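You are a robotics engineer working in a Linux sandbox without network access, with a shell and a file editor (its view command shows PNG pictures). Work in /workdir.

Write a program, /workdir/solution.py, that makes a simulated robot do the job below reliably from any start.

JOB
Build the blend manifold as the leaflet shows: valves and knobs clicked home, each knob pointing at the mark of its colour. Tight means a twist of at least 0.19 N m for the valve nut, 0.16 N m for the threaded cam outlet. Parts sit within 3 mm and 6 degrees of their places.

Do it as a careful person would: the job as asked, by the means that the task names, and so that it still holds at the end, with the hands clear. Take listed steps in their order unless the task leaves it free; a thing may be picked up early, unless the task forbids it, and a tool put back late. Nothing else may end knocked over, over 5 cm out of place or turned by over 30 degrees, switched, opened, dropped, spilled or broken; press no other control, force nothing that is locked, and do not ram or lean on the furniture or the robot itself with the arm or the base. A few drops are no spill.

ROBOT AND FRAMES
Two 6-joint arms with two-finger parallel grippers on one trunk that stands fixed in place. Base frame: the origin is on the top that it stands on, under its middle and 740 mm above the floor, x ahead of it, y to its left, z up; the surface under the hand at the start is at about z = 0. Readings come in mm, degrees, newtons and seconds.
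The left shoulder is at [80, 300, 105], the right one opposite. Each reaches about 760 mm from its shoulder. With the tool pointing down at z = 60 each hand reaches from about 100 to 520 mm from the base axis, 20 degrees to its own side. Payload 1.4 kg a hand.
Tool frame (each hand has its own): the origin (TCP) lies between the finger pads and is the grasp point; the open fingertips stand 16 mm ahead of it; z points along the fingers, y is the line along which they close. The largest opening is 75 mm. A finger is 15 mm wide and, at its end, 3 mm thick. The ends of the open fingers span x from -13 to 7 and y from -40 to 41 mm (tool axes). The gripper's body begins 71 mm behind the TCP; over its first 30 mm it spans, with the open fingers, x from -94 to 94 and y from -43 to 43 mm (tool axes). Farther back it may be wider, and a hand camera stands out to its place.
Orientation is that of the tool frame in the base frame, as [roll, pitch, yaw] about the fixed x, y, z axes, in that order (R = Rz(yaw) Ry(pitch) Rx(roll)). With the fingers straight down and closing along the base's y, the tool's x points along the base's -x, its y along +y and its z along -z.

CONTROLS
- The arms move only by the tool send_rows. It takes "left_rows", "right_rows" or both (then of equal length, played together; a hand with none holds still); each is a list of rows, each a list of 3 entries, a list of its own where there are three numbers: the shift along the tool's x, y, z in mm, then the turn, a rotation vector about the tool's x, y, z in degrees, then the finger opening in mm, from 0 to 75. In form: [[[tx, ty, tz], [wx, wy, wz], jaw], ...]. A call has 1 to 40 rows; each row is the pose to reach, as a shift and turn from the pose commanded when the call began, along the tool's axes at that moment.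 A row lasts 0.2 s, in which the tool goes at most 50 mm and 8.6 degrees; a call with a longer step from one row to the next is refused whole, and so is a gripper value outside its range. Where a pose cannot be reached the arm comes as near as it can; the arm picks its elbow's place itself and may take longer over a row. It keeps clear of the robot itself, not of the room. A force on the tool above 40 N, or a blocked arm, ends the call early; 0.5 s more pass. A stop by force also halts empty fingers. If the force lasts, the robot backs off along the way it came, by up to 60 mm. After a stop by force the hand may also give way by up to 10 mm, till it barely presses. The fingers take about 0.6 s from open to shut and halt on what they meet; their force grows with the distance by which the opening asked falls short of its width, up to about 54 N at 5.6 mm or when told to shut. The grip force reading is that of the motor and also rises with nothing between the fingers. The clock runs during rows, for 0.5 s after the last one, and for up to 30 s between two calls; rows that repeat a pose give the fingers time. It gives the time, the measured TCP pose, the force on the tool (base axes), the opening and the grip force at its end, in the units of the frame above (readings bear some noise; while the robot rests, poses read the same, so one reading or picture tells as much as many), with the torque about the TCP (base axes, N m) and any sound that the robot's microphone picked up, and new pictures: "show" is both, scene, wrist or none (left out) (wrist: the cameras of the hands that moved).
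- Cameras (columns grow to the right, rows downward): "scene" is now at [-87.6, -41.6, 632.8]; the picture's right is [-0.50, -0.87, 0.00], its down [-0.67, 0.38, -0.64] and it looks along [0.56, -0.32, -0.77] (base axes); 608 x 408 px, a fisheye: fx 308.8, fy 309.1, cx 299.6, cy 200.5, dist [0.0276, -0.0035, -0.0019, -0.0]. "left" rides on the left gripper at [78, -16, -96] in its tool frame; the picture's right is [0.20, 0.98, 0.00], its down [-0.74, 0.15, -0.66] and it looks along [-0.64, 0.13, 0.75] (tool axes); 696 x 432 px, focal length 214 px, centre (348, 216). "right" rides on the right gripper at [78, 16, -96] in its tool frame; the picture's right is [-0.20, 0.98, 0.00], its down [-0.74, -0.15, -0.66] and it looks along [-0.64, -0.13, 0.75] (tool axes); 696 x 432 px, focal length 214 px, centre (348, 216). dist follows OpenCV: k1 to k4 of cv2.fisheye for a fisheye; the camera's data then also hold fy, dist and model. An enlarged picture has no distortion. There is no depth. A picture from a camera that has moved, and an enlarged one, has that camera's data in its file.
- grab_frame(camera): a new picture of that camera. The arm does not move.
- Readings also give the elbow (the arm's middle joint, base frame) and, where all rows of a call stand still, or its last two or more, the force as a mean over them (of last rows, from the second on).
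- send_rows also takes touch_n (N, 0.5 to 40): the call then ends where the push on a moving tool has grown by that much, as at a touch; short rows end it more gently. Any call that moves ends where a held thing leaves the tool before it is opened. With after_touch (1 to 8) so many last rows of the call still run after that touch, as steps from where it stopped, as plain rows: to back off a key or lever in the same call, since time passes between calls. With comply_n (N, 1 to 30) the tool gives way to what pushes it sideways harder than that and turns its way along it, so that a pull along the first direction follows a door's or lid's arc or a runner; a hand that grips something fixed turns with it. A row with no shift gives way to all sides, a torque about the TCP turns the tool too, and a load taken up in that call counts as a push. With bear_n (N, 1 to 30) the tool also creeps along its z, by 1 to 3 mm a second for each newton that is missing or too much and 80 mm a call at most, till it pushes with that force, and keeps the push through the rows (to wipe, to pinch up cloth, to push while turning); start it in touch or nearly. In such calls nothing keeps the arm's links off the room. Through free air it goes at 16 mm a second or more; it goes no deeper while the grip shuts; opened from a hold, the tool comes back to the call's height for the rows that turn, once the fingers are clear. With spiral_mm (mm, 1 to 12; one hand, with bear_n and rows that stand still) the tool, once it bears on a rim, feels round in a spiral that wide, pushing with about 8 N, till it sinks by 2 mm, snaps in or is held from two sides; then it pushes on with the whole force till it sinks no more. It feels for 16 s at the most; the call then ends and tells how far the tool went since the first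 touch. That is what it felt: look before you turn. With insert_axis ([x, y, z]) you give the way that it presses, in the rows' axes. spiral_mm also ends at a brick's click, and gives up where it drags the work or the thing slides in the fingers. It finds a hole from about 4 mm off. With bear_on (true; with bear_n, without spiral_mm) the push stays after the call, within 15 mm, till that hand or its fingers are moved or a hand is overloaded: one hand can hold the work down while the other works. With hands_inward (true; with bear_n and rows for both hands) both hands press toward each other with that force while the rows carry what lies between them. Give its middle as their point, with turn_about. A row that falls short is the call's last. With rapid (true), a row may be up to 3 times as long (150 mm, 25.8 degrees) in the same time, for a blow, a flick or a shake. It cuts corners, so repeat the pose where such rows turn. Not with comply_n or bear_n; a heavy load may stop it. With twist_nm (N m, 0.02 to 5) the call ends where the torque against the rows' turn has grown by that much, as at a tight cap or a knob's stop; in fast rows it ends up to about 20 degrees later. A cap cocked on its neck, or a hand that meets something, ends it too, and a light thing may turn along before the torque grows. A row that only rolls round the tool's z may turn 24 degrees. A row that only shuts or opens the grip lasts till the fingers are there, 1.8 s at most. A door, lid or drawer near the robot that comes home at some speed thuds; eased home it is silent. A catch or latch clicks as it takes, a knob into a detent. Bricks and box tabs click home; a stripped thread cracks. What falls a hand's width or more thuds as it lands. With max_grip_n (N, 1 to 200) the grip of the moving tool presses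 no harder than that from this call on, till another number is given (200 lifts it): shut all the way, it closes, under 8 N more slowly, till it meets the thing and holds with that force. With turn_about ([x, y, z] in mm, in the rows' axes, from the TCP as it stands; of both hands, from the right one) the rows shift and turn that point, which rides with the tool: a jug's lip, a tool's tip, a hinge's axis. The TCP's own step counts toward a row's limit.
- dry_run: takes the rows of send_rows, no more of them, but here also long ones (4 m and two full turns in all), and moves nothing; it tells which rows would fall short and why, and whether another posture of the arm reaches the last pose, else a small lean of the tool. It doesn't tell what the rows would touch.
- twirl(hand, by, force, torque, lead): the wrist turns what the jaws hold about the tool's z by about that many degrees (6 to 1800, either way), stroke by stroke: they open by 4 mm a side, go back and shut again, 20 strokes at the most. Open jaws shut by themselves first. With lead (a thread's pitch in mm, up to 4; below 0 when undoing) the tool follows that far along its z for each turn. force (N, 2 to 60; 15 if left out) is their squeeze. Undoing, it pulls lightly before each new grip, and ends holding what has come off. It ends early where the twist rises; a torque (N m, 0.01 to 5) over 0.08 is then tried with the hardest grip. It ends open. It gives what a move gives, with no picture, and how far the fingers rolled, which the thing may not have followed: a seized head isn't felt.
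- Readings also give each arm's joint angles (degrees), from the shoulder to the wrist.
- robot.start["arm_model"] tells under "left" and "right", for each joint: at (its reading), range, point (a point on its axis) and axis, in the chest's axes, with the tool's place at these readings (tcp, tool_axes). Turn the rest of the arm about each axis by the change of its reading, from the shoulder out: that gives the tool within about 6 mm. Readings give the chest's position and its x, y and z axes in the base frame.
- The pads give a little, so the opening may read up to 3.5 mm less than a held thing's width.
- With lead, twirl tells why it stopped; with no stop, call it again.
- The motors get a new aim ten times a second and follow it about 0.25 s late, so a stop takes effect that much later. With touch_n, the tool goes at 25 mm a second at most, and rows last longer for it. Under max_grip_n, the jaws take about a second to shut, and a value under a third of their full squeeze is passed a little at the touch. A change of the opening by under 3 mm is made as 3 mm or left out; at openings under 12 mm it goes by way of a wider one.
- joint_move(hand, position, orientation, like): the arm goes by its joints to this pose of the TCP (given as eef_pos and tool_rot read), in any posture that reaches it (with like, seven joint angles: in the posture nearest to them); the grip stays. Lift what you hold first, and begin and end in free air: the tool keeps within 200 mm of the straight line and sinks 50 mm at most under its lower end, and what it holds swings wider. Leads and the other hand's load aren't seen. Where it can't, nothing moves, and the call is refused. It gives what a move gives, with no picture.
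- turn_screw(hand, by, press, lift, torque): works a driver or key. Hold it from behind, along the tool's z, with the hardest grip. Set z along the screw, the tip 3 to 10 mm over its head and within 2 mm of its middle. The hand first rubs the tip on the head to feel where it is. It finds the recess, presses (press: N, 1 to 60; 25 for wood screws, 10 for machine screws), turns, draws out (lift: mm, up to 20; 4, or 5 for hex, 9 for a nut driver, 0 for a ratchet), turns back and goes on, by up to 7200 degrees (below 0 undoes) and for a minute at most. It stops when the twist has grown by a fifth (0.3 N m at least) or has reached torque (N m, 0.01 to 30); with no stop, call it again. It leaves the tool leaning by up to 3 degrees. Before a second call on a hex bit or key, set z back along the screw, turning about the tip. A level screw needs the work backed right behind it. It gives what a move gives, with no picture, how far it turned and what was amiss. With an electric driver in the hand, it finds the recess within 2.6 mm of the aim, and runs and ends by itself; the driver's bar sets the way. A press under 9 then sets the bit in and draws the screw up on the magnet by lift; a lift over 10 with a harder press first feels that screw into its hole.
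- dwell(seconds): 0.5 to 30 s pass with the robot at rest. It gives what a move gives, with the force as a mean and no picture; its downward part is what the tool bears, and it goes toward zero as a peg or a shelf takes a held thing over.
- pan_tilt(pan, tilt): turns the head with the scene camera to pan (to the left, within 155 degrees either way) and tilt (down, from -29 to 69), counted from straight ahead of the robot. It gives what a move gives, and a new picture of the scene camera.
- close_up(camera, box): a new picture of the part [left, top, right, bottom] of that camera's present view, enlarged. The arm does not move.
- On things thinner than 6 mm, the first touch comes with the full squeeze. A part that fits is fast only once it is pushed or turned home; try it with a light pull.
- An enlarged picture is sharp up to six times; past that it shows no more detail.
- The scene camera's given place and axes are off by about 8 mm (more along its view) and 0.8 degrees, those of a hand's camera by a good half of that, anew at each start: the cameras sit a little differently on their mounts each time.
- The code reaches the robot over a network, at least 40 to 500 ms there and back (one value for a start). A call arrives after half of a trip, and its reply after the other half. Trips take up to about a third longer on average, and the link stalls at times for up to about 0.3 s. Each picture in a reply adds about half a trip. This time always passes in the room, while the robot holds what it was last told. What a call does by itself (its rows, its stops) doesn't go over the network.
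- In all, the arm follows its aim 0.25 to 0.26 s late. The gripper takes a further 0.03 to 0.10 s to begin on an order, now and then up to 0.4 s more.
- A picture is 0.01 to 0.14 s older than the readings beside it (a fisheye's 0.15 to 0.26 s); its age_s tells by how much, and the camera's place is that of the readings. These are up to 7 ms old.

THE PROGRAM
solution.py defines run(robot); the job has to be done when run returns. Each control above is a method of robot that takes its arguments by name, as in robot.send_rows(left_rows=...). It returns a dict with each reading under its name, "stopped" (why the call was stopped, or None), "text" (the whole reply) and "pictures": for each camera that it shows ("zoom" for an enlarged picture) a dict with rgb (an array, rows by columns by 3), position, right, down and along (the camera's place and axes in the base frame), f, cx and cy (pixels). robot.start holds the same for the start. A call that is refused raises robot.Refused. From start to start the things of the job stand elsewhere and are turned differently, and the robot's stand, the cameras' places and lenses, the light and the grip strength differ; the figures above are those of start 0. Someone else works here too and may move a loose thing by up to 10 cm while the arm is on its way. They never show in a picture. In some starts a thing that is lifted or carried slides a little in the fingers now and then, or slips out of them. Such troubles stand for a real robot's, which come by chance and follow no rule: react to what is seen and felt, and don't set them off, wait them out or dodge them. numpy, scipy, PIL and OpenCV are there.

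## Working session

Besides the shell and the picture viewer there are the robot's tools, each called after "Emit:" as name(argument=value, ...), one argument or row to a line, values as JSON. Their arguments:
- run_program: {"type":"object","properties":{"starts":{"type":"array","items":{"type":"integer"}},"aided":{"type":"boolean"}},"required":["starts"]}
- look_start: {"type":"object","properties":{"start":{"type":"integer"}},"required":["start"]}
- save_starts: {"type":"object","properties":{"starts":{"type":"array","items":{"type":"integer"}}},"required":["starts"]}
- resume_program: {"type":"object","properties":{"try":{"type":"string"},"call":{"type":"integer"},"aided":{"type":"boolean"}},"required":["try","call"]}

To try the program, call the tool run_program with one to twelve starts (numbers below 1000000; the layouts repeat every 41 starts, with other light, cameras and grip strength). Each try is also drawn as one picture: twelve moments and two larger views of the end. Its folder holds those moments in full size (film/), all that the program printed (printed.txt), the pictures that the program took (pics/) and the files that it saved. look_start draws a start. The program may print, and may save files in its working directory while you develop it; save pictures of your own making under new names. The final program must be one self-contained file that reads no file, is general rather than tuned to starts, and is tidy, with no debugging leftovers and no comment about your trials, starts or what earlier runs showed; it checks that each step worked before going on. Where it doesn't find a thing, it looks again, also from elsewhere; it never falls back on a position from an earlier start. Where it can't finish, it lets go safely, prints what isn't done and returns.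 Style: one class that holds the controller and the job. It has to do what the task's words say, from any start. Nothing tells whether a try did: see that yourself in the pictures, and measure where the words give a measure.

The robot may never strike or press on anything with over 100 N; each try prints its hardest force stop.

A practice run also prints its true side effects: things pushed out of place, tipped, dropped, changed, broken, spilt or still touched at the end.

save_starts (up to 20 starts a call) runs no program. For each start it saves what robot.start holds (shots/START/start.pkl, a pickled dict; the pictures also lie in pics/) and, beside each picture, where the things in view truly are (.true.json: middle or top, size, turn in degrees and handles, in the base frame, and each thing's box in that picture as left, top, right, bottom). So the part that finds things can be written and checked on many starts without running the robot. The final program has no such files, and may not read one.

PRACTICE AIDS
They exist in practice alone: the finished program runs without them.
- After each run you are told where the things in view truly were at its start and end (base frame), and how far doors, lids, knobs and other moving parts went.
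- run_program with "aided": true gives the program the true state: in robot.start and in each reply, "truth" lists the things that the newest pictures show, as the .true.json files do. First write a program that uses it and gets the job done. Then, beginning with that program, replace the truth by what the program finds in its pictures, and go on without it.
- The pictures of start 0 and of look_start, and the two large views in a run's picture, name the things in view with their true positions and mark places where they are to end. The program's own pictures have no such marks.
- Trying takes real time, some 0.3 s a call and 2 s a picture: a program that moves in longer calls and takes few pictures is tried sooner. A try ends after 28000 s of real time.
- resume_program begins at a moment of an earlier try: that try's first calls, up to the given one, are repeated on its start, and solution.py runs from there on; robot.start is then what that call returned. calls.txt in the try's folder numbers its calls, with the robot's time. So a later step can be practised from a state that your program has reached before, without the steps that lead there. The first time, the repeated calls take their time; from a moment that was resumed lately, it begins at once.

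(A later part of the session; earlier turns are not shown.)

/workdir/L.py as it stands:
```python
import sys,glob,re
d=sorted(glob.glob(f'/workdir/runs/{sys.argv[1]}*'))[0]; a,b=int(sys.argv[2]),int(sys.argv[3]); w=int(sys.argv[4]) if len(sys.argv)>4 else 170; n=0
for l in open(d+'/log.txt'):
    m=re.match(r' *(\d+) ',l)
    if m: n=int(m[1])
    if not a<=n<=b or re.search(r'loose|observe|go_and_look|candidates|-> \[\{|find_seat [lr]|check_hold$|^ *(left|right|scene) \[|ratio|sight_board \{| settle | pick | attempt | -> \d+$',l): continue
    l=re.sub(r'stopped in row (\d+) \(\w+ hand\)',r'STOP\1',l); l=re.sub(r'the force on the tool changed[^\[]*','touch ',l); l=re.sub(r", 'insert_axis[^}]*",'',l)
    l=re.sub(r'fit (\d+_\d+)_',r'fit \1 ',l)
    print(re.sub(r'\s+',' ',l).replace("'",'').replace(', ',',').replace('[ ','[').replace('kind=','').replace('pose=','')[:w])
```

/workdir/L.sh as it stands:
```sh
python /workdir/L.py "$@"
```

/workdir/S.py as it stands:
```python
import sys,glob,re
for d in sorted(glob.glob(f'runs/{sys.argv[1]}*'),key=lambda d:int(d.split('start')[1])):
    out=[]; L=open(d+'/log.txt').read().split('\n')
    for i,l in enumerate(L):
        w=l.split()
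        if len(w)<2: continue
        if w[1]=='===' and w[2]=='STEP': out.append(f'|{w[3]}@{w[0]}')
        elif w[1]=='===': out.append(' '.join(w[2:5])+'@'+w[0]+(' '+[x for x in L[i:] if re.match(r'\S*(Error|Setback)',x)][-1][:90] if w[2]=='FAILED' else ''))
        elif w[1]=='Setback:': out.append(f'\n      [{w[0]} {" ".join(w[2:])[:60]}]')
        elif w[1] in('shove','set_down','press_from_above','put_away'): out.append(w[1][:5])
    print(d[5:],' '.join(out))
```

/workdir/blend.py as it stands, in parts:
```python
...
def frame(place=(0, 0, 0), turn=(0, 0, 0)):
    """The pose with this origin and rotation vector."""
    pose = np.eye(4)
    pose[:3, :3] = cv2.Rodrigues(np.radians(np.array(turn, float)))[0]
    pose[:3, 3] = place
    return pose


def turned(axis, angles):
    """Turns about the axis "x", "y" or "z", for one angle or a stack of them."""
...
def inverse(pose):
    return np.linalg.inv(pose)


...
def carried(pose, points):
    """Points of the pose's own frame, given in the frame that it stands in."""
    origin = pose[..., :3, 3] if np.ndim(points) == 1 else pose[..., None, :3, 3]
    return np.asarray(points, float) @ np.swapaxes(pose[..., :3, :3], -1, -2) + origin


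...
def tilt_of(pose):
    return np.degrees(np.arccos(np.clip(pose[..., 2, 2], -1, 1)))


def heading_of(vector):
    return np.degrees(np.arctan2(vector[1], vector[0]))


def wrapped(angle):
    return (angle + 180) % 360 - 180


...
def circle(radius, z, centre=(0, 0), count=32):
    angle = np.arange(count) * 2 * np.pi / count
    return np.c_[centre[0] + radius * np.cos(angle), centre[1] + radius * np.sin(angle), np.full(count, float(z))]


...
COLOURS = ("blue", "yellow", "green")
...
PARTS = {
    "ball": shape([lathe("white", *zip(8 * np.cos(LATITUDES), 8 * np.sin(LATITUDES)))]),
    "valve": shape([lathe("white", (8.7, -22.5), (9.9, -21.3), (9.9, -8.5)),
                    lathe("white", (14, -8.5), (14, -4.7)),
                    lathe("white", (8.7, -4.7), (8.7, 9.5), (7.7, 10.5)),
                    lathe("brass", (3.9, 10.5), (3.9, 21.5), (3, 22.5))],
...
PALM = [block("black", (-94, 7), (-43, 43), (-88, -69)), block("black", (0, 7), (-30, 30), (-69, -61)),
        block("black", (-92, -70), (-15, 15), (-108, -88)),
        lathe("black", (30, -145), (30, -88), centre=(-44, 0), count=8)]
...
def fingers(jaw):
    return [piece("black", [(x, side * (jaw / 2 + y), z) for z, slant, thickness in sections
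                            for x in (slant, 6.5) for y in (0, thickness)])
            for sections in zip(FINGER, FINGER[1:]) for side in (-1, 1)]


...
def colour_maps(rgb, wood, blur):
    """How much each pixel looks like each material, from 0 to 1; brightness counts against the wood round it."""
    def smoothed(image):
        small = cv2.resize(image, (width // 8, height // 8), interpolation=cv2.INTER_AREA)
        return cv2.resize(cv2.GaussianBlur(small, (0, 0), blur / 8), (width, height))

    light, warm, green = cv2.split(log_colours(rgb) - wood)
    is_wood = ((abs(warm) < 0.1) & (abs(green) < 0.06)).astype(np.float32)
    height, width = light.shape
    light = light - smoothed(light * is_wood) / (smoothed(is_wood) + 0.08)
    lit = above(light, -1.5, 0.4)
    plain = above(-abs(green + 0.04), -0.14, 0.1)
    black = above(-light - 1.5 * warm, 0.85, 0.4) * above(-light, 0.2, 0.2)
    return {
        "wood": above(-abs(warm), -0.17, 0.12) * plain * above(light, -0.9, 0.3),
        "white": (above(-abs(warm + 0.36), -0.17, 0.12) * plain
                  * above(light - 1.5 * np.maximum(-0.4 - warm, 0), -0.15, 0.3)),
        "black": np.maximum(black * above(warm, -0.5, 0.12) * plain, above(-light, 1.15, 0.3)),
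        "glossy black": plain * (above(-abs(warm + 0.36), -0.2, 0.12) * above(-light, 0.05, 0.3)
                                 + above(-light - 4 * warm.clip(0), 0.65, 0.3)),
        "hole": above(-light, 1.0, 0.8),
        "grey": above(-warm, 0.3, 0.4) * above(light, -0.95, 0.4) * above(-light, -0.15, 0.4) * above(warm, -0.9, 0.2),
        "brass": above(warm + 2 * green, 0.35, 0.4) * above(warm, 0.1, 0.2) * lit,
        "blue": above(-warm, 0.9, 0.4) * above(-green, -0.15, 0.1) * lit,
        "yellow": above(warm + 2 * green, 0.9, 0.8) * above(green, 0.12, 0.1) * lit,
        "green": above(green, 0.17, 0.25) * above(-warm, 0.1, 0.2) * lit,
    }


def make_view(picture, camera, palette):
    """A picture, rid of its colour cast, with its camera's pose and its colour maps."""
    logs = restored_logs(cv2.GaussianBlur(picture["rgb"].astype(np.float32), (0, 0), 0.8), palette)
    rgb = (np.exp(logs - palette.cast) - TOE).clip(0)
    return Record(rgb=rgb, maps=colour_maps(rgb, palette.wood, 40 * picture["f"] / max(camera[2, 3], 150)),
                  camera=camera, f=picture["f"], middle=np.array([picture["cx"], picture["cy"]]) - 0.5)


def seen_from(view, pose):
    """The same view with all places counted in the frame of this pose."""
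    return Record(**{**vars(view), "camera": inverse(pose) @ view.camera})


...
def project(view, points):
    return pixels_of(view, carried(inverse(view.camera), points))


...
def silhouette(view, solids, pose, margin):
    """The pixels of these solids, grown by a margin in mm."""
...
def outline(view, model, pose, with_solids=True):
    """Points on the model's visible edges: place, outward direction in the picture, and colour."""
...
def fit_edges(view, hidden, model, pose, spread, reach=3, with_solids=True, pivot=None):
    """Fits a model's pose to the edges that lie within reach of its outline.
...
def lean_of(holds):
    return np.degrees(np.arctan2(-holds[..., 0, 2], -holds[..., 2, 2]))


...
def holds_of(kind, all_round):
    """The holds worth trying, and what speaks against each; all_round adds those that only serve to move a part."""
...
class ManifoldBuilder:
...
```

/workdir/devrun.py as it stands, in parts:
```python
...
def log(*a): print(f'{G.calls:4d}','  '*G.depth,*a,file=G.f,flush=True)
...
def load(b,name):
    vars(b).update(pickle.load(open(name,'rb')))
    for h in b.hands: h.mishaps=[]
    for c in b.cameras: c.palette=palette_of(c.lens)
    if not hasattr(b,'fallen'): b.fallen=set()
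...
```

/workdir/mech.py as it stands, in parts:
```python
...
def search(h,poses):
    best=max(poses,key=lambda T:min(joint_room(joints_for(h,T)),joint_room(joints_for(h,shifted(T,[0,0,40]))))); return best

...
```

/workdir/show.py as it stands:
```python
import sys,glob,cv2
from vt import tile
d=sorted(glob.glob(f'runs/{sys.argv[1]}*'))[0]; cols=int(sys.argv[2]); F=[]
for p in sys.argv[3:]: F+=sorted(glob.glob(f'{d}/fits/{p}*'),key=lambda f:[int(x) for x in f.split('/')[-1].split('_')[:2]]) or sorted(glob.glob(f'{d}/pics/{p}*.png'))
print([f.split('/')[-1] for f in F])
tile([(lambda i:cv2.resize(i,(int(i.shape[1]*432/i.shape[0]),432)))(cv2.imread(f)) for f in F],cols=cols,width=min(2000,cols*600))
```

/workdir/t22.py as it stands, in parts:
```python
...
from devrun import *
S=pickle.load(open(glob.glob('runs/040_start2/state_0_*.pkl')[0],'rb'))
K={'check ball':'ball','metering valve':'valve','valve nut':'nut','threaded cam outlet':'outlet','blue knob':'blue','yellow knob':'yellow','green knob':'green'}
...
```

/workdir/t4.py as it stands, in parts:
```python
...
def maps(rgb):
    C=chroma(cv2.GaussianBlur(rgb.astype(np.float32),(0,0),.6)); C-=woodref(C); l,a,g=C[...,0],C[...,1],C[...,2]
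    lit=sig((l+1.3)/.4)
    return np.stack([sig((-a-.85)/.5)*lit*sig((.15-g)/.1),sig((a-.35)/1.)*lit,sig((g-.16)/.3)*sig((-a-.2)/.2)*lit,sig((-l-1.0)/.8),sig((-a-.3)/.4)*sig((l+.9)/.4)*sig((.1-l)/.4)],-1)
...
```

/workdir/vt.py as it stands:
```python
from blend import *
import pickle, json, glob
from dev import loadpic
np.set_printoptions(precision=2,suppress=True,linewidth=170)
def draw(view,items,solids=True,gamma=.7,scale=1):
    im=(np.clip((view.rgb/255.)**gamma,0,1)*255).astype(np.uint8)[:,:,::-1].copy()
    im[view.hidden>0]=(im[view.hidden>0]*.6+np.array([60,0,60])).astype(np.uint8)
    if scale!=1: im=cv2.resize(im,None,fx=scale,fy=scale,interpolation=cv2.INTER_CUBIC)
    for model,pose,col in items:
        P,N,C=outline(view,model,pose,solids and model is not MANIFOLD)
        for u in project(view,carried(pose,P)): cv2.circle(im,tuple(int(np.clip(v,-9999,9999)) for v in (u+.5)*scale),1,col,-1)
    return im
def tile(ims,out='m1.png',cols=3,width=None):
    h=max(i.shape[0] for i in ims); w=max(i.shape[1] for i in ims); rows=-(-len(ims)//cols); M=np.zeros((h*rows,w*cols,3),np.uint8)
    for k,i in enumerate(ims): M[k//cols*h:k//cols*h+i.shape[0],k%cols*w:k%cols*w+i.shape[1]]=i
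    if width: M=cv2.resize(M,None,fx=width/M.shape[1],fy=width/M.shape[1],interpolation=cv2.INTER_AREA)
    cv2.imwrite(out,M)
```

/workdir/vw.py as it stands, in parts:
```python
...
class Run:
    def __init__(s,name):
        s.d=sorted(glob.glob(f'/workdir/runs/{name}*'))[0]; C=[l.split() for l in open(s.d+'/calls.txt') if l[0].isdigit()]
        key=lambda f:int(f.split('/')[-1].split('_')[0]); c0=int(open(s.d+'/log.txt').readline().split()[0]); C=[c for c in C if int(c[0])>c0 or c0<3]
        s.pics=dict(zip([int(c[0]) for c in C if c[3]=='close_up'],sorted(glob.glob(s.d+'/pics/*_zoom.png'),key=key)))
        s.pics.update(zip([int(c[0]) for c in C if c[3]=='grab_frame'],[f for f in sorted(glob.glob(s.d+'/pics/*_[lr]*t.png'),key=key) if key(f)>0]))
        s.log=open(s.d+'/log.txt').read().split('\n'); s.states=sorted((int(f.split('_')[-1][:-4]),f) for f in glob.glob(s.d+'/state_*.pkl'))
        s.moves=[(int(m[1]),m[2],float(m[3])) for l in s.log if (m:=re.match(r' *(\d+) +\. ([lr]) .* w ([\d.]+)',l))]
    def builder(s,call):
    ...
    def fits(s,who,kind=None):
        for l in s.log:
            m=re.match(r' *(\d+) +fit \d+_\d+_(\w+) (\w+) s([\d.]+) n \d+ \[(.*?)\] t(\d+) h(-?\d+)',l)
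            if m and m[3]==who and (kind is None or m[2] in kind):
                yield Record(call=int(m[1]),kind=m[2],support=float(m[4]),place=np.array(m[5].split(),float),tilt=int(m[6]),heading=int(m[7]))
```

```bash
cd /workdir; python S.py 069 | cut -c1-200; grep -l VALUEERROR runs/069*/log.txt; cat solution.py
```

```text
069_start70 |0@94 |1@119 |2@147 |3@171 set_d |4@234 set_d 
      [250 the valve slipped in the fingers.] set_d |5@324 set_d |6@373 |7@469 |8@569 |9@665 |10@691 |11@719 |12@749 set_d DONE real 1587@870
069_start86 |0@94 |1@116 |2@150 |3@193 set_d |4@243 set_d |5@305 set_d |6@355 |7@449 |8@546 |9@647 |10@679 |11@707 |12@734 DONE real 1754@918
069_start87 |0@93 |1@119 |2@141 |3@166 set_d |4@221 set_d 
      [260 the valve slipped in the fingers.] set_d |5@330 set_d |6@381 
      [386 the nut is no longer where it was.] |7@498 |8@593 
      [624 the hand does not get to its place.] |9@739 set_d |10@787 |11@815 |12@840 set_d 
      [969 the outlet does not go onto its seat.] put_a set_d put_a set_d DONE real 1869@1106
069_start88 |0@93 |1@118 |2@148 |3@173 set_d |4@226 set_d |5@271 set_d |6@325 |7@444 
      [453 the nut slipped in the fingers.] |8@570 |9@666 set_d |10@714 |11@744 |12@776 set_d DONE real 1576@888
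069_start89 |0@94 |1@121 |2@147 |3@171 set_d |4@224 set_d |5@270 set_d |6@320 |7@417 |8@514 |9@624 |10@652 |11@689 |12@716 set_d DONE real 1602@832
069_start90 |0@92 |1@116 |2@140 |3@165 set_d |4@215 set_d set_d |5@283 set_d set_d |6@359 |7@450 |8@549 |9@640 |10@675 |11@703 |12@730 DONE real 1584@825
069_start99 |0@92 |1@122 |2@144 |3@166 set_d set_d |4@233 set_d |5@286 set_d |6@348 
      [353 the nut is no longer where it was.] |7@473 |8@564 |9@655 |10@684 |11@714 |12@748 
      [753 the outlet is no longer where it was.] DONE real 1629@966
069_start105 |0@92 |1@116 |2@143 |3@166 set_d set_d |4@236 set_d |5@289 set_d |6@341 |7@433 |8@528 |9@618 |10@647 |11@675 
      [722 the fingers met something on the way to the green.] |12@774 DONE real 1611@872
069_start124 |0@94 |1@124 |2@146 |3@168 set_d set_d |4@247 set_d |5@299 set_d |6@344 |7@437 |8@532 |9@624 |10@655 set_d |11@705 |12@734 DONE real 1513@829
069_start165 |0@94 |1@117 |2@138 |3@182 set_d |4@234 set_d |5@284 set_d |6@330 |7@423 |8@517 |9@618 |10@644 set_d |11@691 |12@716 DONE real 1456@812
069_start173 |0@92 |1@115 |2@146 |3@169 |4@201 set_d |5@252 set_d |6@328 |7@419 |8@538 |9@631 |10@661 |11@687 set_d |12@738 DONE real 1480@834
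069_start186 |0@93 |1@118 |2@145 |3@167 set_d |4@222 set_d |5@282 set_d set_d |6@353 |7@449 |8@543 |9@642 |10@672 |11@702 |12@729 set_d DONE real 1573@846
import os; os.environ["OPENBLAS_NUM_THREADS"]="1"
import sys; sys.path.insert(0,'/workdir')
from devrun import *
def run(robot): job(robot,13)
```

```bash
cd /workdir && sh L.sh 069_start87 862 912 150 | grep -v "fit .*\(sight_board\|match_part\)" | cut -c1-140 | head -60
```

```text
 862 . l 8 [213.3 133.3 204.8] t16 r0 F [-0.2,-0.9,-1.2] Tz -0.02 w 41.9 
 863 . l 23 [-60.6 500.3 202. ] t14 r0 F [-0.7,1.4,0.6] Tz -0.03 w 41.9 
 864 . l 10 [-294. 579.2 179.6] t20 r0 F [3.4,-2.6,-2.0] Tz -0.05 w 41.9 
 865 . r 21 [205. -479.3 199.3] t15 r2 F [1.0,-1.7,1.9] Tz -0.01 w 50.0 
 866 . r 19 [171.6 84.8 117.5] t30 r47 F [-0.7,0.1,0.7] Tz -0.04 w 50.0 
 868 -> {outlet [141.6 91.8 13.8] t97 h-90} 
 868 plan {outlet [141.6 91.8 13.8] t97 h-90} -110.20 
 868 -> {hand=right hold=[-7.6 -0. 17.4] t130 h-0 stage=None cost=5.91} 
 869 . r 12 [140.1 74.6 52.4] t47 r-8 F [1.0,2.2,-0.2] Tz 0.01 w 41.9 
 869 last_look {outlet [141.6 91.8 13.8] t97 h-90} right [] 
 870 fit 0870_233 outlet last_look s0.73 n 92 [139.7 90.8 15.3] t97 h-91 d [0.6 -1.7 1.2] [1. -0.1 0.1] 
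 870 -> [-1.8 -1. 1.5] 
 871 . r 3 [139.3 72.1 37.5] t47 r-8 F [-0.4,0.3,1.6] Tz 0.02 w 41.9 
 872 . r 10 {touch_n: 7} [139.5 72.1 21.4] t47 r-8 F [0.4,-0.8,1.1] Tz -0.02 w 41.9 
 873 . r 3 {max_grip_n: 200} [140.2 73. 21.4] t47 r-8 F [0.0,-1.7,0.2] Tz -0.01 w 23.0 
 874 . r 4 [140.3 73.3 54.5] t47 r-8 F [0.1,0.2,-1.3] Tz 0.04 w 22.9 
 875 fit 0875_234 outlet check_hold s0.45 n 31 [-10. -0.2 -17.1] t2 h180 d [-1.1 -0.2 0.3] [-0.1 2.5 -0. ] 
 875 insert -110.20 
 876 . r 27 [320.9 -255.8 170. ] t36 r59 F [-0.5,-0.2,0.0] Tz 0.01 w 22.7 
 877 . r 11 [343.6 -373.9 119.3] t52 r90 F [-1.1,0.9,1.2] Tz 0.02 w 22.7 
 877 lower_onto_seat -110.20 1.80 
 878 fit 0878_235 outlet check_hold s0.44 n 31 [-11.3 -0. -16.5] t1 h180 d [-0.5 0.1 0.1] [-0. -1.3 -0. ] 
 879 fit 0879_236 man find_seat s0.81 n 109 [350.7 -256.6 0.2] t0 h-0 d [1.2 -0.1 0.2] [0.1 0.1 -0. ] 
 880 . r 4 [342.6 -374.5 97. ] t52 r90 F [-0.9,0.1,0.2] Tz 0.0 w 22.7 
 881 . r 2 [343.4 -374.7 96.1] t52 r90 F [-0.6,0.8,0.8] Tz -0.02 w 22.7 
 882 . r 10 {touch_n: 7} [344.5 -373.2 89. ] t52 r90 F [0.5,-0.9,0.0] Tz 0.0 w 22.7 STOP8: touch 
 883 . r 7 {touch_n: 12} [343.8 -373.2 87. ] t53 r90 F [-4.1,-2.0,7.1] Tz -0.03 w 22.7 
 884 . r 2 [344.1 -373.2 87.1] t53 r90 F [-3.1,-0.8,5.1] Tz 0.0 w 22.7 
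 885 . r 2 [344. -374. 87.7] t53 r90 F [-0.8,-0.3,2.4] Tz 0.0 w 22.7 
 886 . r 2 [343.4 -374.5 89.1] t50 r91 F [0.6,0.5,-1.1] Tz 0.02 w 22.7 
 887 . r 2 [345.3 -375.8 91.7] t49 r92 F [0.6,-0.2,-0.3] Tz 0.03 w 22.7 
 888 . r 2 [345.2 -375. 93.8] t49 r92 F [0.3,-0.7,-0.6] Tz 0.03 w 22.7 
 889 . r 10 {touch_n: 7} [344.9 -374.7 89.3] t50 r91 F [-0.2,-1.0,-0.4] Tz 0.0 w 22.7 STOP6: touch 
 890 . r 7 {touch_n: 12} [344.8 -373. 88.5] t53 r91 F [-1.1,0.9,0.2] Tz -0.01 w 22.7 STOP7: touch 
 891 . r 2 [341.7 -375.7 93.2] t51 r90 F [1.2,1.1,-1.0] Tz 0.01 w 22.7 
 892 . r 2 [341.4 -375.3 94. ] t51 r90 F [-0.4,-0.3,-1.8] Tz -0.02 w 22.7 
 893 . r 2 [341.4 -375.3 95.2] t51 r90 F [1.2,-0.3,-0.2] Tz -0.03 w 22.7 
 894 . r 10 {touch_n: 7} [341. -373.4 88.9] t51 r90 F [0.5,-0.5,-0.3] Tz -0.02 w 22.7 STOP8: touch 
 895 . r 7 {touch_n: 12} [341.4 -374.4 86.6] t53 r90 F [-2.8,-2.3,7.1] Tz 0.0 w 22.7 
 896 . r 2 [342. -374.2 87.3] t53 r90 F [-0.3,-3.0,3.5] Tz -0.01 w 22.7 
 897 . r 2 [343.7 -373.9 89.3] t50 r91 F [-0.2,0.4,-1.6] Tz 0.02 w 22.7 
 898 . r 2 [343.7 -374.3 90.4] t49 r91 F [0.1,0.5,-0.8] Tz 0.03 w 22.7 
 899 . r 2 [343.9 -373.9 93.6] t49 r91 F [-1.1,-0.2,-1.6] Tz 0.05 w 22.7 
 900 . r 2 [344.5 -373.3 94.4] t49 r92 F [-0.1,-0.9,-1.9] Tz 0.01 w 22.7 
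 901 . r 10 {touch_n: 7} [344.1 -372.6 89.4] t51 r92 F [0.6,-3.6,-0.1] Tz 0.01 w 22.7 STOP8: touch 
 902 . r 7 {touch_n: 12} [344.8 -372.5 88.9] t53 r90 F [-1.3,0.9,-0.2] Tz -0.03 w 22.5 STOP7: touch 
 903 . r 2 [342.3 -376.4 92.8] t51 r90 F [0.6,-0.9,-1.4] Tz 0.0 w 22.5 
 904 . r 10 {touch_n: 7} [342.2 -375.9 88.2] t52 r90 F [-0.2,-0.1,-2.3] Tz -0.02 w 22.5 STOP7: touch 
 905 . r 7 {touch_n: 12} [342.1 -375.8 88.2] t52 r90 F [-0.4,-0.2,-1.3] Tz -0.02 w 22.5 STOP6: touch 
 906 . r 2 [343. -373.7 92.9] t50 r91 F [0.7,-0.3,-1.4] Tz 0.0 w 22.5 
 907 . r 2 [342.1 -372.8 94.5] t50 r91 F [0.4,0.2,-1.6] Tz 0.03 w 22.5 
 908 . r 10 {touch_n: 7} [342.9 -372.5 89. ] t51 r91 F [-0.7,-0.7,-0.3] Tz 0.0 w 22.5 STOP8: touch 
 909 . r 7 {touch_n: 12} [343.8 -372.6 88.6] t53 r90 F [-0.5,-0.4,-0.6] Tz -0.01 w 22.5 STOP7: touch 
 910 . r 2 [343.6 -376.8 92.5] t51 r90 F [-0.7,0.2,-1.6] Tz -0.01 w 22.5 
 911 . r 2 [343.6 -376.1 93.3] t51 r90 F [-0.2,0.0,-0.6] Tz 0.02 w 22.5 
 912 . r 2 [343.6 -376.2 94.1] t51 r91 F [-0.2,-0.6,-1.7] Tz 0.02 w 22.5 
```

```bash
cd /workdir && sh L.sh 069_start87 955 1035 150 | grep -v "fit .*\(sight_board\|match_part\)" | grep -v "^ *[0-9]* \. . [0-9]* \[" | cut -c1-140 | tail -42; python show.py 069_start87 3 0870 0875 0878 0879 2>&1 | tail -1
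```

```text
 975 . r 10 {touch_n: 7} [170.1 -83.1 32.8] t43 r-90 F [-1.9,-0.4,-0.6] Tz -0.02 w 22.0 STOP4: touch 
 976 . r 8 {touch_n: 12} [170.1 -82.4 32.4] t43 r-90 F [-1.8,0.1,0.2] Tz -0.01 w 22.0 STOP4: touch 
 976 SETBACK something is in the way of the outlet 
 977 put_away 
 977 set_down [150. -90. 14.] t96 h-45 
 979 fit 0979_240 outlet check_hold s0.50 n 25 [-13.3 -0.1 -15.8] t1 h180 d [-0.5 0.1 0.2] [0. -1.5 -0. ] 
 981 . r 10 {touch_n: 7} [164. -103.6 32.5] t44 r-95 F [0.1,-0.1,-0.2] Tz -0.04 w 22.0 STOP5: touch 
 982 . r 8 {touch_n: 12} [163.4 -103.2 31.8] t44 r-95 F [0.8,0.2,1.2] Tz -0.02 w 22.0 STOP4: touch 
 982 let_go right 41.60 
 984 -> {outlet [150. -90. 14.] t96 h-45} 
 986 examine outlet -110.20 
 988 fit 0988_241 man find_seat s0.92 n 97 [349.9 -256.8 0.3] t0 h-0 d [0.4 -0.3 0.3] [0.2 0.3 0. ] 
 989 bring outlet -110.20 None 
1005 plan {outlet [153.5 -94.8 14.1] t97 h-45} -110.20 
1005 -> {hand=right hold=[-7.6 -0. 17.4] t130 h-0 stage=None cost=6.17} 
1005 inspect {outlet [153.5 -94.8 14.1] t97 h-45} right 
1009 -> {outlet [153.5 -94.3 13.7] t96 h-46} 
1009 plan {outlet [153.5 -94.3 13.7] t96 h-46} -110.20 
1009 -> {hand=right hold=[-7.6 -0. 17.4] t130 h-0 stage=None cost=5.82} 
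1010 last_look {outlet [153.5 -94.3 13.7] t96 h-46} right [] 
1011 fit 1011_243 outlet last_look s0.81 n 92 [155. -94.2 15.2] t96 h-46 d [0.4 -0.5 1.7] [0.8 -0.3 0.1] 
1011 -> [1.5 0.1 1.5] 
1014 . r 9 {touch_n: 7} [167.7 -107. 22.8] t46 r-98 F [-0.1,0.3,0.6] Tz -0.01 w 41.9 
1015 . r 3 {max_grip_n: 200} [167.2 -107. 22.2] t46 r-98 F [2.5,0.4,1.9] Tz 0.01 w 23.0 
1017 fit 1017_244 outlet check_hold s0.91 n 42 [-9.7 0.1 -17.3] t1 h180 d [-0.6 0.1 0.2] [0. -1.4 -0. ] 
1017 insert -110.20 
1019 lower_onto_seat -110.20 1.80 
1020 fit 1020_245 outlet check_hold s0.89 n 59 [-9.2 0.1 -17.4] t0 h180 d [0. -0. 0.2] [0.1 0. -0. ] 
1021 fit 1021_246 man find_seat s0.74 n 94 [350.7 -256.5 -0.2] t0 h0 d [1.3 0.1 -0.2] [-0.2 -0.1 0.1] 
1028 . r 10 {touch_n: 7} [344.4 -373.3 82.9] t49 r92 F [1.0,-0.3,0.9] Tz 0.06 w 23.0 STOP10: touch 
1029 . r 4 {touch_n: 12} [344.4 -373. 82.7] t49 r92 F [0.0,-1.2,1.9] Tz 0.02 w 23.0 STOP4: touch 
1029 -> True 
1029 let_go right 41.60 
1031 examine outlet -110.20 
1033 fit 1033_247 man find_seat s0.98 n 63 [349.7 -258.3 0.2] t0 h-0 d [0.2 -1.8 0.2] [0. 0.2 -0.3] 
1034 fit 1034_248 other examine s0.54 n 81 [0. -109.9 62.6] t1 h177 d [0. 0.3 3.6] [-0.6 0.5 -2.8] 
1034 fit 1034_249 other examine s0.84 n 127 [0.1 -110.2 64. ] t0 h-178 d [0.1 0. -0. ] [0.1 -0.2 1.8] 
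1034 fit 1034_250 other examine s0.22 n 33 [-0.1 -110.5 68.2] t3 h-179 d [-0.1 -0.3 -1.8] [1. 2.7 1.2] 
1034 -> {outlet [349.5 -366.8 64. ] t0 h-178} 
1034 screw {outlet [349.5 -366.8 64. ] t0 h-178} -110.20 
1034 plan_stroke {outlet [349.5 -366.8 64. ] t0 h-178} -110.20 
1034 -> [right [0. -0. 18.5] t180 h0 <(51,)>] 
['0870_233_outlet.jpg', '0875_234_outlet.jpg', '0878_235_outlet.jpg', '0879_236_man.jpg']
```

View /workdir/m1.png

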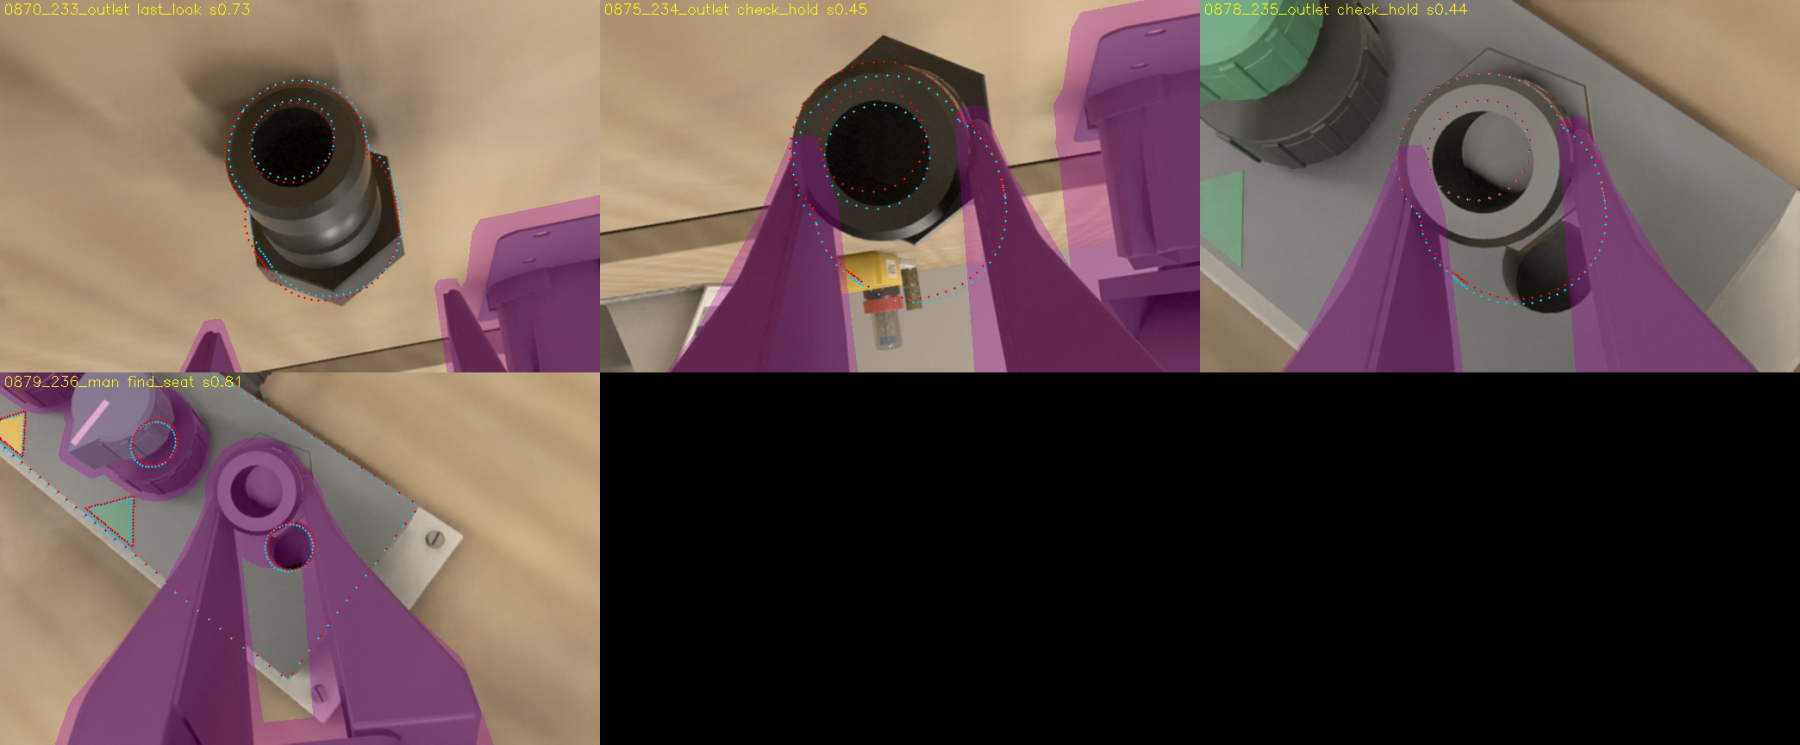

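```bash
cd /workdir && python - <<'E'
import glob,re,collections,numpy as np
S=collections.defaultdict(list)
for f in sum((glob.glob(f'runs/{r}_start*/log.txt') for r in ('057','062','063','069')),[]):
    for l in open(f):
        m=re.search(r'fit (\d+)_\d+_(\w+) check_hold s([\d.]+)',l)
        if m: S[m[2] if m[2] not in('blue','yellow','green') else 'knob'].append((float(m[3]),f[5:-8].replace('_start','/'),int(m[1])))
for k,v in S.items():
    v.sort(); print(k,len(v),np.percentile([x[0] for x in v],[1,5,25,50]).round(2),' '.join(f'{a}:{b}@{c}' for a,b,c in v[:9]))
E
ls runs/069_start87/pics | wc -l; sed -n '874,877p' runs/069_start87/calls.txt | cut -c1-200; ls runs/069_start87/pics | tail -3
```

```text
ball 286 [0.   0.   0.2  0.45] 0.0:057/10@152 0.0:057/14@129 0.0:057/27@104 0.0:057/44@104 0.0:057/44@158 0.0:057/47@130 0.0:062/50@156 0.0:062/50@158 0.0:062/52@106
valve 598 [0.   0.34 0.6  0.78] 0.0:057/29@216 0.0:057/29@538 0.0:063/63@254 0.0:063/65@276 0.0:063/67@251 0.0:069/186@264 0.0:069/70@308 0.11:069/99@248 0.23:057/44@209
nut 282 [0.6  0.76 0.92 0.96] 0.42:063/83@511 0.49:063/65@541 0.55:057/42@505 0.61:062/54@564 0.62:062/52@390 0.67:057/29@752 0.68:069/124@355 0.68:069/165@529 0.72:057/46@326
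knob 319 [0.54 0.7  0.92 0.97] 0.29:063/65@724 0.33:057/27@692 0.34:063/65@726 0.54:063/65@634 0.56:063/85@777 0.57:063/64@641 0.6:062/60@694 0.61:057/44@778 0.63:057/44@775
outlet 146 [0.19 0.52 0.85 0.91] 0.0:062/61@759 0.0:063/64@829 0.43:069/87@916 0.44:069/87@878 0.45:069/87@875 0.48:069/87@973 0.49:062/62@900 0.5:069/87@979 0.57:057/43@722
606
874 1651.9 s send_rows
875 1652.1 s close_up
876 1658.8 s send_rows
877 1661.7 s send_rows
976_zoom.png
977_zoom.json
977_zoom.png
```

```bash
cd /workdir && cat > t77.py <<'E'
import glob,re,json,pickle,sys,numpy as np,cv2
from blend import *
import devrun
np.set_printoptions(precision=1,suppress=True,linewidth=160)
cases=[]
for d in sum((glob.glob(f'runs/{r}_start*') for r in ('057','062','063','069')),[]):
    st=sorted(glob.glob(d+'/state_0_*.pkl'))
    if not st: continue
    b=ManifoldBuilder.__new__(ManifoldBuilder); devrun.load(b,st[0])
    zooms=sorted(glob.glob(d+'/pics/*_zoom.png'),key=lambda f:int(f.split('/')[-1].split('_')[0]))
    calls=[int(l.split()[0]) for l in open(d+'/calls.txt') if l.strip().endswith('close_up')]; pic=dict(zip(calls,zooms))
    for l in open(d+'/log.txt'):
        if m:=re.search(r' pick \{kind=(\w+).*\} (left|right) \[(.*?)\] t(\d+) h(-?\d+)',l):
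            kind=m[1]; hand=b.hands[m[2]=='right']; H=np.concatenate([holds_of(kind,True)[0]]); p=np.array(m[3].split(),float)
            hh=np.array([heading_of(h[:3,2]) if 8<tilt_of(h)<172 else heading_of(h[:3,0]) for h in H])
            cost=np.linalg.norm(H[:,:3,3]-p,axis=1)+abs(np.array([tilt_of(h) for h in H])-int(m[4]))+abs(wrapped(hh-int(m[5])))/10; hold=H[np.argmin(cost)]
        if m:=re.search(r' w ([\d.]+) ',l): w=float(m[1])
        if (m:=re.search(r'fit (\d+)_\d+_(\w+) check_hold s([\d.]+)',l)) and kind!='ball' and int(m[1]) in pic and (float(m[3])<0.7 or len(cases)%7==0):
            cam=hand.mount@frame(*hand.errors[0].reshape(2,3))
            cases.append(Record(name=f"{d[5:].replace('_start','/')}@{int(m[1])}",kind=kind,hold=hold,w=w,cam=cam,pic=pic[int(m[1])],palette=hand.palette,s=float(m[3])))
pickle.dump(cases,open('holds.pkl','wb')); print(len(cases))
E
python t77.py; cat > t78.py <<'E'
import pickle,json,cv2,numpy as np
from blend import *
np.set_printoptions(precision=1,suppress=True,linewidth=160)
ims=[]; n=0
for c in pickle.load(open('holds.pkl','rb')):
    p=json.load(open(c.pic[:-3]+'json')); p['rgb']=cv2.imread(c.pic)[:,:,::-1]
    v=make_view(p,frame((0,0,200)),c.palette); v.camera=c.cam; hidden=silhouette(v,fingers(c.w)+PALM,np.eye(4),1.2)
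    v.maps['black']=np.maximum(v.maps['black'],v.maps['glossy black'].clip(0,1)); kind=c.kind; fits=[]
    for a in (0,-14,14,-28,28):
        hold=frame((0,0,11),(0,a,0))@frame((0,0,-11))@c.hold
        axes = turned("y", np.degrees(np.arctan2(hold[0, 2], hold[2, 2])))
        turns = {"valve": (4, 6, 0.01)}.get(kind, (0.7, 6, 6 if kind in COLOURS else 0.01))
        f=fit_edges(seen_from(v,axes),hidden,PARTS[kind],inverse(axes)@hold,(1.5,0.7,1.5,*turns),4); f.pose=axes@f.pose; fits.append(f)
    best=max(fits,key=lambda f:f.support); turn=wrapped(lean_of(best.pose)-lean_of(fits[0].pose))
    if fits[0].support<0.7 and best.support>fits[0].support+0.1 and best.support>0.55:
        n+=1; print(n,c.name,kind,f'lean {lean_of(c.hold):.0f} s {c.s} {fits[0].support:.2f}/{fits[0].hits} -> {best.support:.2f}/{best.hits} turn {turn:.0f}')
        im=(np.clip(v.rgb/255,0,1)**.7*255).astype(np.uint8)[:,:,::-1].copy()
        for f,col in ((fits[0],(255,200,0)),(best,(0,0,255))):
            for u in project(v,carried(f.pose,outline(v,PARTS[kind],f.pose)[0])): cv2.circle(im,tuple(int(np.clip(x,-999,9999)) for x in u),2,col,-1)
        cv2.putText(im,str(n),(110,40),0,1.3,(0,255,255),3); ims.append(cv2.resize(im[:,100:-100],(248,216)))
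ims=ims[:24]; ims+=[ims[0]*0]*(-len(ims)%6); cv2.imwrite('m1.png',np.vstack([np.hstack(ims[i:i+6]) for i in range(0,len(ims),6)]))
E
python t78.py | tail -30
```

```text
271
1 057/43@722 outlet lean 70 s 0.57 0.60/61 -> 0.73/73 turn -7
2 062/62@900 outlet lean -50 s 0.49 0.45/31 -> 0.73/49 turn 18
3 063/84@716 outlet lean 70 s 0.64 0.64/63 -> 0.79/76 turn -4
4 063/84@718 outlet lean 70 s 0.61 0.66/65 -> 0.77/76 turn -5
5 063/85@252 valve lean 10 s 0.51 0.51/48 -> 0.63/48 turn -25
6 069/99@248 valve lean -40 s 0.11 0.10/6 -> 0.69/35 turn -22
7 069/99@250 valve lean -40 s 0.54 0.55/35 -> 0.65/34 turn -27
8 069/90@227 valve lean 130 s 0.66 0.61/25 -> 0.73/27 turn 10
9 069/90@296 valve lean 142 s 0.54 0.54/20 -> 0.68/26 turn 12
10 069/87@875 outlet lean -50 s 0.45 0.43/30 -> 0.66/46 turn 11
```

View /workdir/m1.png

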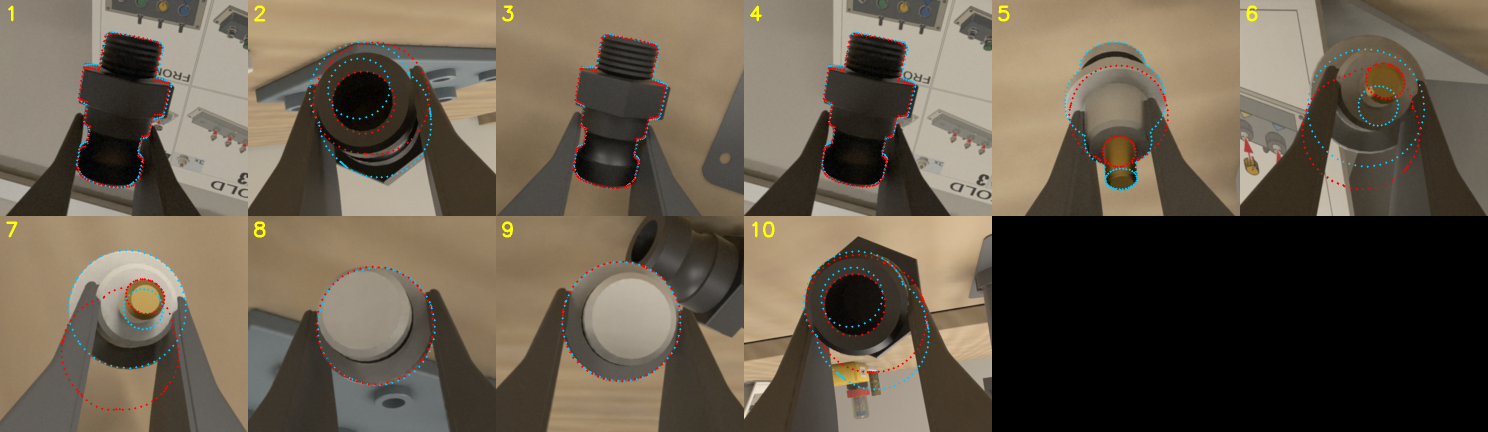

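```bash
cd /workdir; sh L.sh 069_start87 613 627 150 | grep -v "fit .*\(sight_board\|match_part\)" | cut -c1-130 | tail -22
```

```text
 614 -> {hand=right hold=[-0.5 0. 12.5] t160 h-0 stage=None cost=1.89} 
 614 inspect {nut [105.5 -453.7 8.9] t0 h0} right 
 615 . r 10 [134.4 -518.8 48.5] t24 r8 F [1.5,-2.5,-1.4] Tz -0.01 w 57.8 
 617 -> {nut [105.7 -453.7 10.2] t0 h0} 
 617 plan {nut [105.7 -453.7 10.2] t0 h0} -37.50 
 617 -> {hand=right hold=[-0.5 0. 12.5] t160 h-0 stage=None cost=1.89} 
 618 . r 15 [100.7 -450.4 57. ] t20 r72 F [-2.2,-0.9,0.4] Tz 0.05 w 60.8 
 618 last_look {nut [105.7 -453.7 10.2] t0 h0} right [{outlet [484.9 100.4 14.1] t98 h-40} {blue [559.7 -589.4 9.5] t0 h28} {yello
 619 fit 0619_178 nut last_look s0.78 n 117 [106.3 -453. 9.6] t0 h0 d [0.4 -0.6 -0.6] [0. 0.3 0.1] 
 619 -> [0.6 0.7 -0.6] 
 620 . r 3 [100.9 -450.6 53. ] t20 r73 F [-0.7,0.4,0.7] Tz 0.0 w 60.8 [right hand out of reach,approached as far as the arm can: r
 621 . r 2 [101. -450.3 53.1] t20 r73 F [0.5,0.6,0.1] Tz -0.02 w 60.8 [right hand out of reach,approached as far as the arm can: r
 622 . r 2 [101. -450.3 53.1] t20 r73 F [-1.1,0.4,1.4] Tz 0.04 w 60.8 [right hand out of reach,approached as far as the arm can: r
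 623 . r 2 [101. -450.3 53.1] t20 r73 F [0.0,1.8,0.7] Tz -0.01 w 60.8 [right hand out of reach,approached as far as the arm can: r
 624 . r 2 [101. -450.3 53.1] t20 r73 F [0.1,-0.7,0.8] Tz -0.02 w 60.8 [right hand out of reach,approached as far as the arm can: 
 624 SETBACK the hand does not get to its place 
 624 Setback: the hand does not get to its place. 
 624 recover 
 625 . r 3 [101. -450.3 53.1] t20 r73 F [-0.9,0.4,0.5] Tz 0.01 w 60.8 
 626 . r 5 [101. -450.8 86.8] t20 r73 F [0.8,0.3,-1.8] Tz 0.02 w 60.8 
 626 examine nut -37.50 
 627 . r 22 [298.4 -287.9 122.7] t22 r45 F [-1.8,-0.2,-1.2] Tz 0.05 w 60.8 
```

```bash
cd /workdir && grep DRY runs/061_start27/log.txt | head -2 | cut -c1-700; sed -n 208,331p p1.py
```

```text
 341  DRY 60 -430 ["right hand would fall short: row 2, 3, 4, 5, 6, 7 (row 2: the arm would meet the robot's body; short by 8.0 mm and 0.0 degrees; no clear posture reaches the last pose from here)", 'right hand would fall short: row 1, 2, 3, 4, 5, 6, 7 (row 1: joint 6 at its end (1 is at the shoulder); short by 46.0 mm and 25.0 degrees; no clear posture reaches the last pose from here)', 'right hand would fall short: row 1, 2, 3, 4, 5, 6, 7 (row 1: joint 6 at its end (1 is at the shoulder); short by 92.0 mm and 103.0 degrees; no clear posture reaches the last pose from here)', "right hand would fall short: row 2, 3, 4, 5, 6, 7 (row 2: the arm would meet the robot's body; short by 7.0 mm and
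 341  DRY 100 -430 ["right hand would fall short: row 5, 6, 7 (row 5: the arm would meet the robot's body; short by 7.0 mm and 0.0 degrees; no clear posture reaches the last pose from here; it does with the tool turned by [-11.0, 11.0, 0.0] degrees about the base axes)", 'right hand would fall short: row 1, 2, 3, 4, 5, 6, 7 (row 1: joint 6 at its end (1 is at the shoulder); short by 26.0 mm and 19.0 degrees; no clear posture reaches the last pose from here)', 'right hand would fall short: row 1, 2, 3, 4, 5, 6, 7 (row 1: joint 6 at its end (1 is at the shoulder); short by 68.0 mm and 100.0 degrees; no clear posture reaches the last pose from here)', 'every row is in reach']

# ---------------------------------------------------------------- the robot

SIDES = {"left": -1, "right": 1}
SHOULDERS = {"left": (60, 300, 105), "right": (60, -300, 105)}
JOINT_RANGE = np.array([[-148, 173], [-88, 118], [2, 175], [-88, 88], [20, 160], [-118, 118]], float)
LINKS = np.array([[0, 0, 0], [20, 0, 0], [0, 0, 264], [-60, 0, 245], [0, 0, 73.9], [0, 0, 0], [44.1, 0, 166.3]])
LINK_MASS = (1.3, 1.0, 0.45, 0.4, 0.55)
# Degrees by which each joint sags unread for a N m, its play, and degrees by which its motor yields to a N m.
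SAG = np.array([0, 0.045, 0.04, 0.37, 0.15, 0])
PLAY = np.array([0, 0, 0, 0.11, 0.18, 0])
YIELD = np.array([0.25, 0.25, 0.25, 2.3, 3.5, 5])
TUCKED = np.array([0, -10, 95, 80, 90, 0.0])
PARKED = np.array([-140, 35, 45, 80, 90, 0.0])
INMOST_SWING = 45  # any farther in, a tucked hand comes near the mast
DOWNWARD = np.diag([-1.0, 1, -1, 1])

# A finger's sections in the tool frame: z, the x of its slanted side, and its thickness.
FINGER = ((16, -5.5, 2), (0, -18, 4.5), (-22, -38, 10), (-39, -59, 17), (-52, -90, 24), (-69, -94, 24))
PALM = [block("black", (-94, 7), (-43, 43), (-88, -69)), block("black", (0, 7), (-30, 30), (-69, -61)),
        block("black", (-92, -70), (-15, 15), (-108, -88)),
        lathe("black", (30, -145), (30, -88), centre=(-44, 0), count=8)]
LINK_SOLIDS = (
    [lathe("black", (40, -105), (44, -40), (44, 30), count=8)],
    [block("white", (-33, 33), (-36, 36), (-33, 297))],
    [block("black", (-92, 36), (-42, 42), (-36, 70)), block("white", (-92, -28), (-32, 32), (70, 275))],
    [block("black", (-45, 45), (-35, 35), (-30, 105))],
    [block("black", (-60, 45), (-33, 33), (-33, 33))])
STAND = [lathe("black", (54, 0), (54, 46)), lathe("black", (36, 46), (36, 100)),
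         piece("black", np.vstack([circle(25, 100, (-15, 0)), circle(25, 480, (-135, 0))]))]
FOOT_PLATES = [block("black", (22, 98), (y - 101, y + 101), (0, 5)) for y in (-300, 300)]


def fingers(jaw):
    return [piece("black", [(x, side * (jaw / 2 + y), z) for z, slant, thickness in sections
                            for x in (slant, 6.5) for y in (0, thickness)])
            for sections in zip(FINGER, FINGER[1:]) for side in (-1, 1)]


def camera_solids(side):
    middle = 16 * side
    return [piece("black", [(x, middle + y, z) for x, z in ((80, -127), (100, -108), (85, -91), (64, -108))
                            for y in (-17, 17)]),
            block("black", (-17, 80), (-8, 8) + np.array(middle / 2), (-131, -112))]


@lru_cache(maxsize=None)
def hand_points(side, jaw):
    """Points on the gripper in the tool frame, and the room that each of them should keep."""
    points = np.vstack([skin(fingers(jaw)[:2], 5), skin(fingers(jaw)[2:], 14), skin(PALM + camera_solids(side), 22)])
    return points, np.clip((16 - points[:, 2]) / 10, 0, 9)


FOREARM_POINTS = {2: skin([block("white", (-92, -28), (-32, 32), (150, 275))], 45),
                  3: skin(LINK_SOLIDS[3], 45), 4: skin(LINK_SOLIDS[4], 45)}
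PART_POINTS = {kind: skin(model.solids, 8) for kind, model in PARTS.items()}


def link_frames(hand, joints):
    """Poses of the six links and of the tool, for one set of joint angles or a stack of them."""
    angles = np.moveaxis(np.asarray(joints, float), -1, 0)
    side = hand.side
    turns = (turned("z", side * angles[0]), *turned("y", angles[1:4]),
             turned("x", side * (angles[4] - 90)), turned("z", side * angles[5]), np.eye(4))
    pose, frames = hand.base, []
    for link, turn in zip(LINKS, turns):
        pose = pose @ shifted(turn, link)
        frames.append(pose)
    return frames


def tool_pose(hand, joints):
    return link_frames(hand, joints)[-1]


def joints_for(hand, poses):
    """Joint angles for one tool pose or a stack of them; NaN where the arm is too short."""
    poses = inverse(hand.base) @ poses
    side, axes = hand.side, poses[..., :3, :3]
    wrist = poses[..., :3, 3] - axes @ LINKS[6]
    swing = np.arctan2(wrist[..., 1], wrist[..., 0])
    cos, sin = np.cos(swing)[..., None], np.sin(swing)[..., None]
    ahead = cos * axes[..., 0, :] + sin * axes[..., 1, :]
    across = cos * axes[..., 1, :] - sin * axes[..., 0, :]
    pitch = np.arctan2(ahead[..., 2], axes[..., 2, 2]) % (2 * np.pi)
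    x = np.hypot(wrist[..., 0], wrist[..., 1]) - LINKS[1, 0] - LINKS[4, 2] * np.sin(pitch)
    z = wrist[..., 2] - LINKS[4, 2] * np.cos(pitch)
    upper, fore = LINKS[2, 2], np.linalg.norm(LINKS[3])
    with np.errstate(invalid="ignore"):
        bend = np.arccos((x * x + z * z - upper ** 2 - fore ** 2) / (2 * upper * fore))
    shoulder = np.arctan2(x, z) - np.arctan2(fore * np.sin(bend), upper + fore * np.cos(bend))
    elbow = bend + np.arctan2(-LINKS[3, 0], LINKS[3, 2])
    return np.degrees(np.stack([side * swing, shoulder, elbow, pitch - shoulder - elbow,
                                np.pi / 2 - side * np.arcsin(np.clip(across[..., 2], -1, 1)),
                                side * np.arctan2(across[..., 0], across[..., 1])], -1))


def joint_room(joints):
    """Degrees left to the nearest joint stop; a nearly straight elbow counts as one."""
    room = np.minimum(joints - JOINT_RANGE[:, 0], JOINT_RANGE[:, 1] - joints).min(-1)
    return np.nan_to_num(np.minimum(room, (joints[..., 2] - 22) / 2), nan=-99)


def weight_torque(hand, joints):
    """Torque of the arm's own weight about each joint, in N m."""
    frames = link_frames(hand, np.nan_to_num(joints))
    origins = [pose[..., :3, 3] for pose in frames]
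    forward = frames[5][..., :3, 2]
    centres = [(origins[n] + origins[n + 1]) / 2 for n in (1, 2, 3)] + [origins[4] + n * forward for n in (20, 75)]
    torque = np.zeros(np.shape(joints))
    for joint in range(1, 5):
        axis = frames[joint][..., :3, 1] if joint < 4 else hand.side * frames[joint][..., :3, 0]
        lever = sum(mass * (centre - origins[joint]) for mass, centre in list(zip(LINK_MASS, centres))[joint - 1:])
        torque[..., joint] = 9.81e-3 * np.cross(axis, -lever)[..., 2]
    return torque


def joint_path(hand, stations, pace=(38, 7.5)):
    """Joint angles that lead through the stations; the tool goes and turns by no more than pace in a step."""
    path = []
    for start, end in zip(stations, stations[1:]):
        poses = tool_pose(hand, np.linspace(start, end, 9))
        steps = np.linalg.norm(offset(inverse(poses[:-1]) @ poses[1:]).reshape(-1, 2, 3), axis=2)
        path.append(np.linspace(start, end, int(8 * (steps / pace).max()) + 2)[1:])
```

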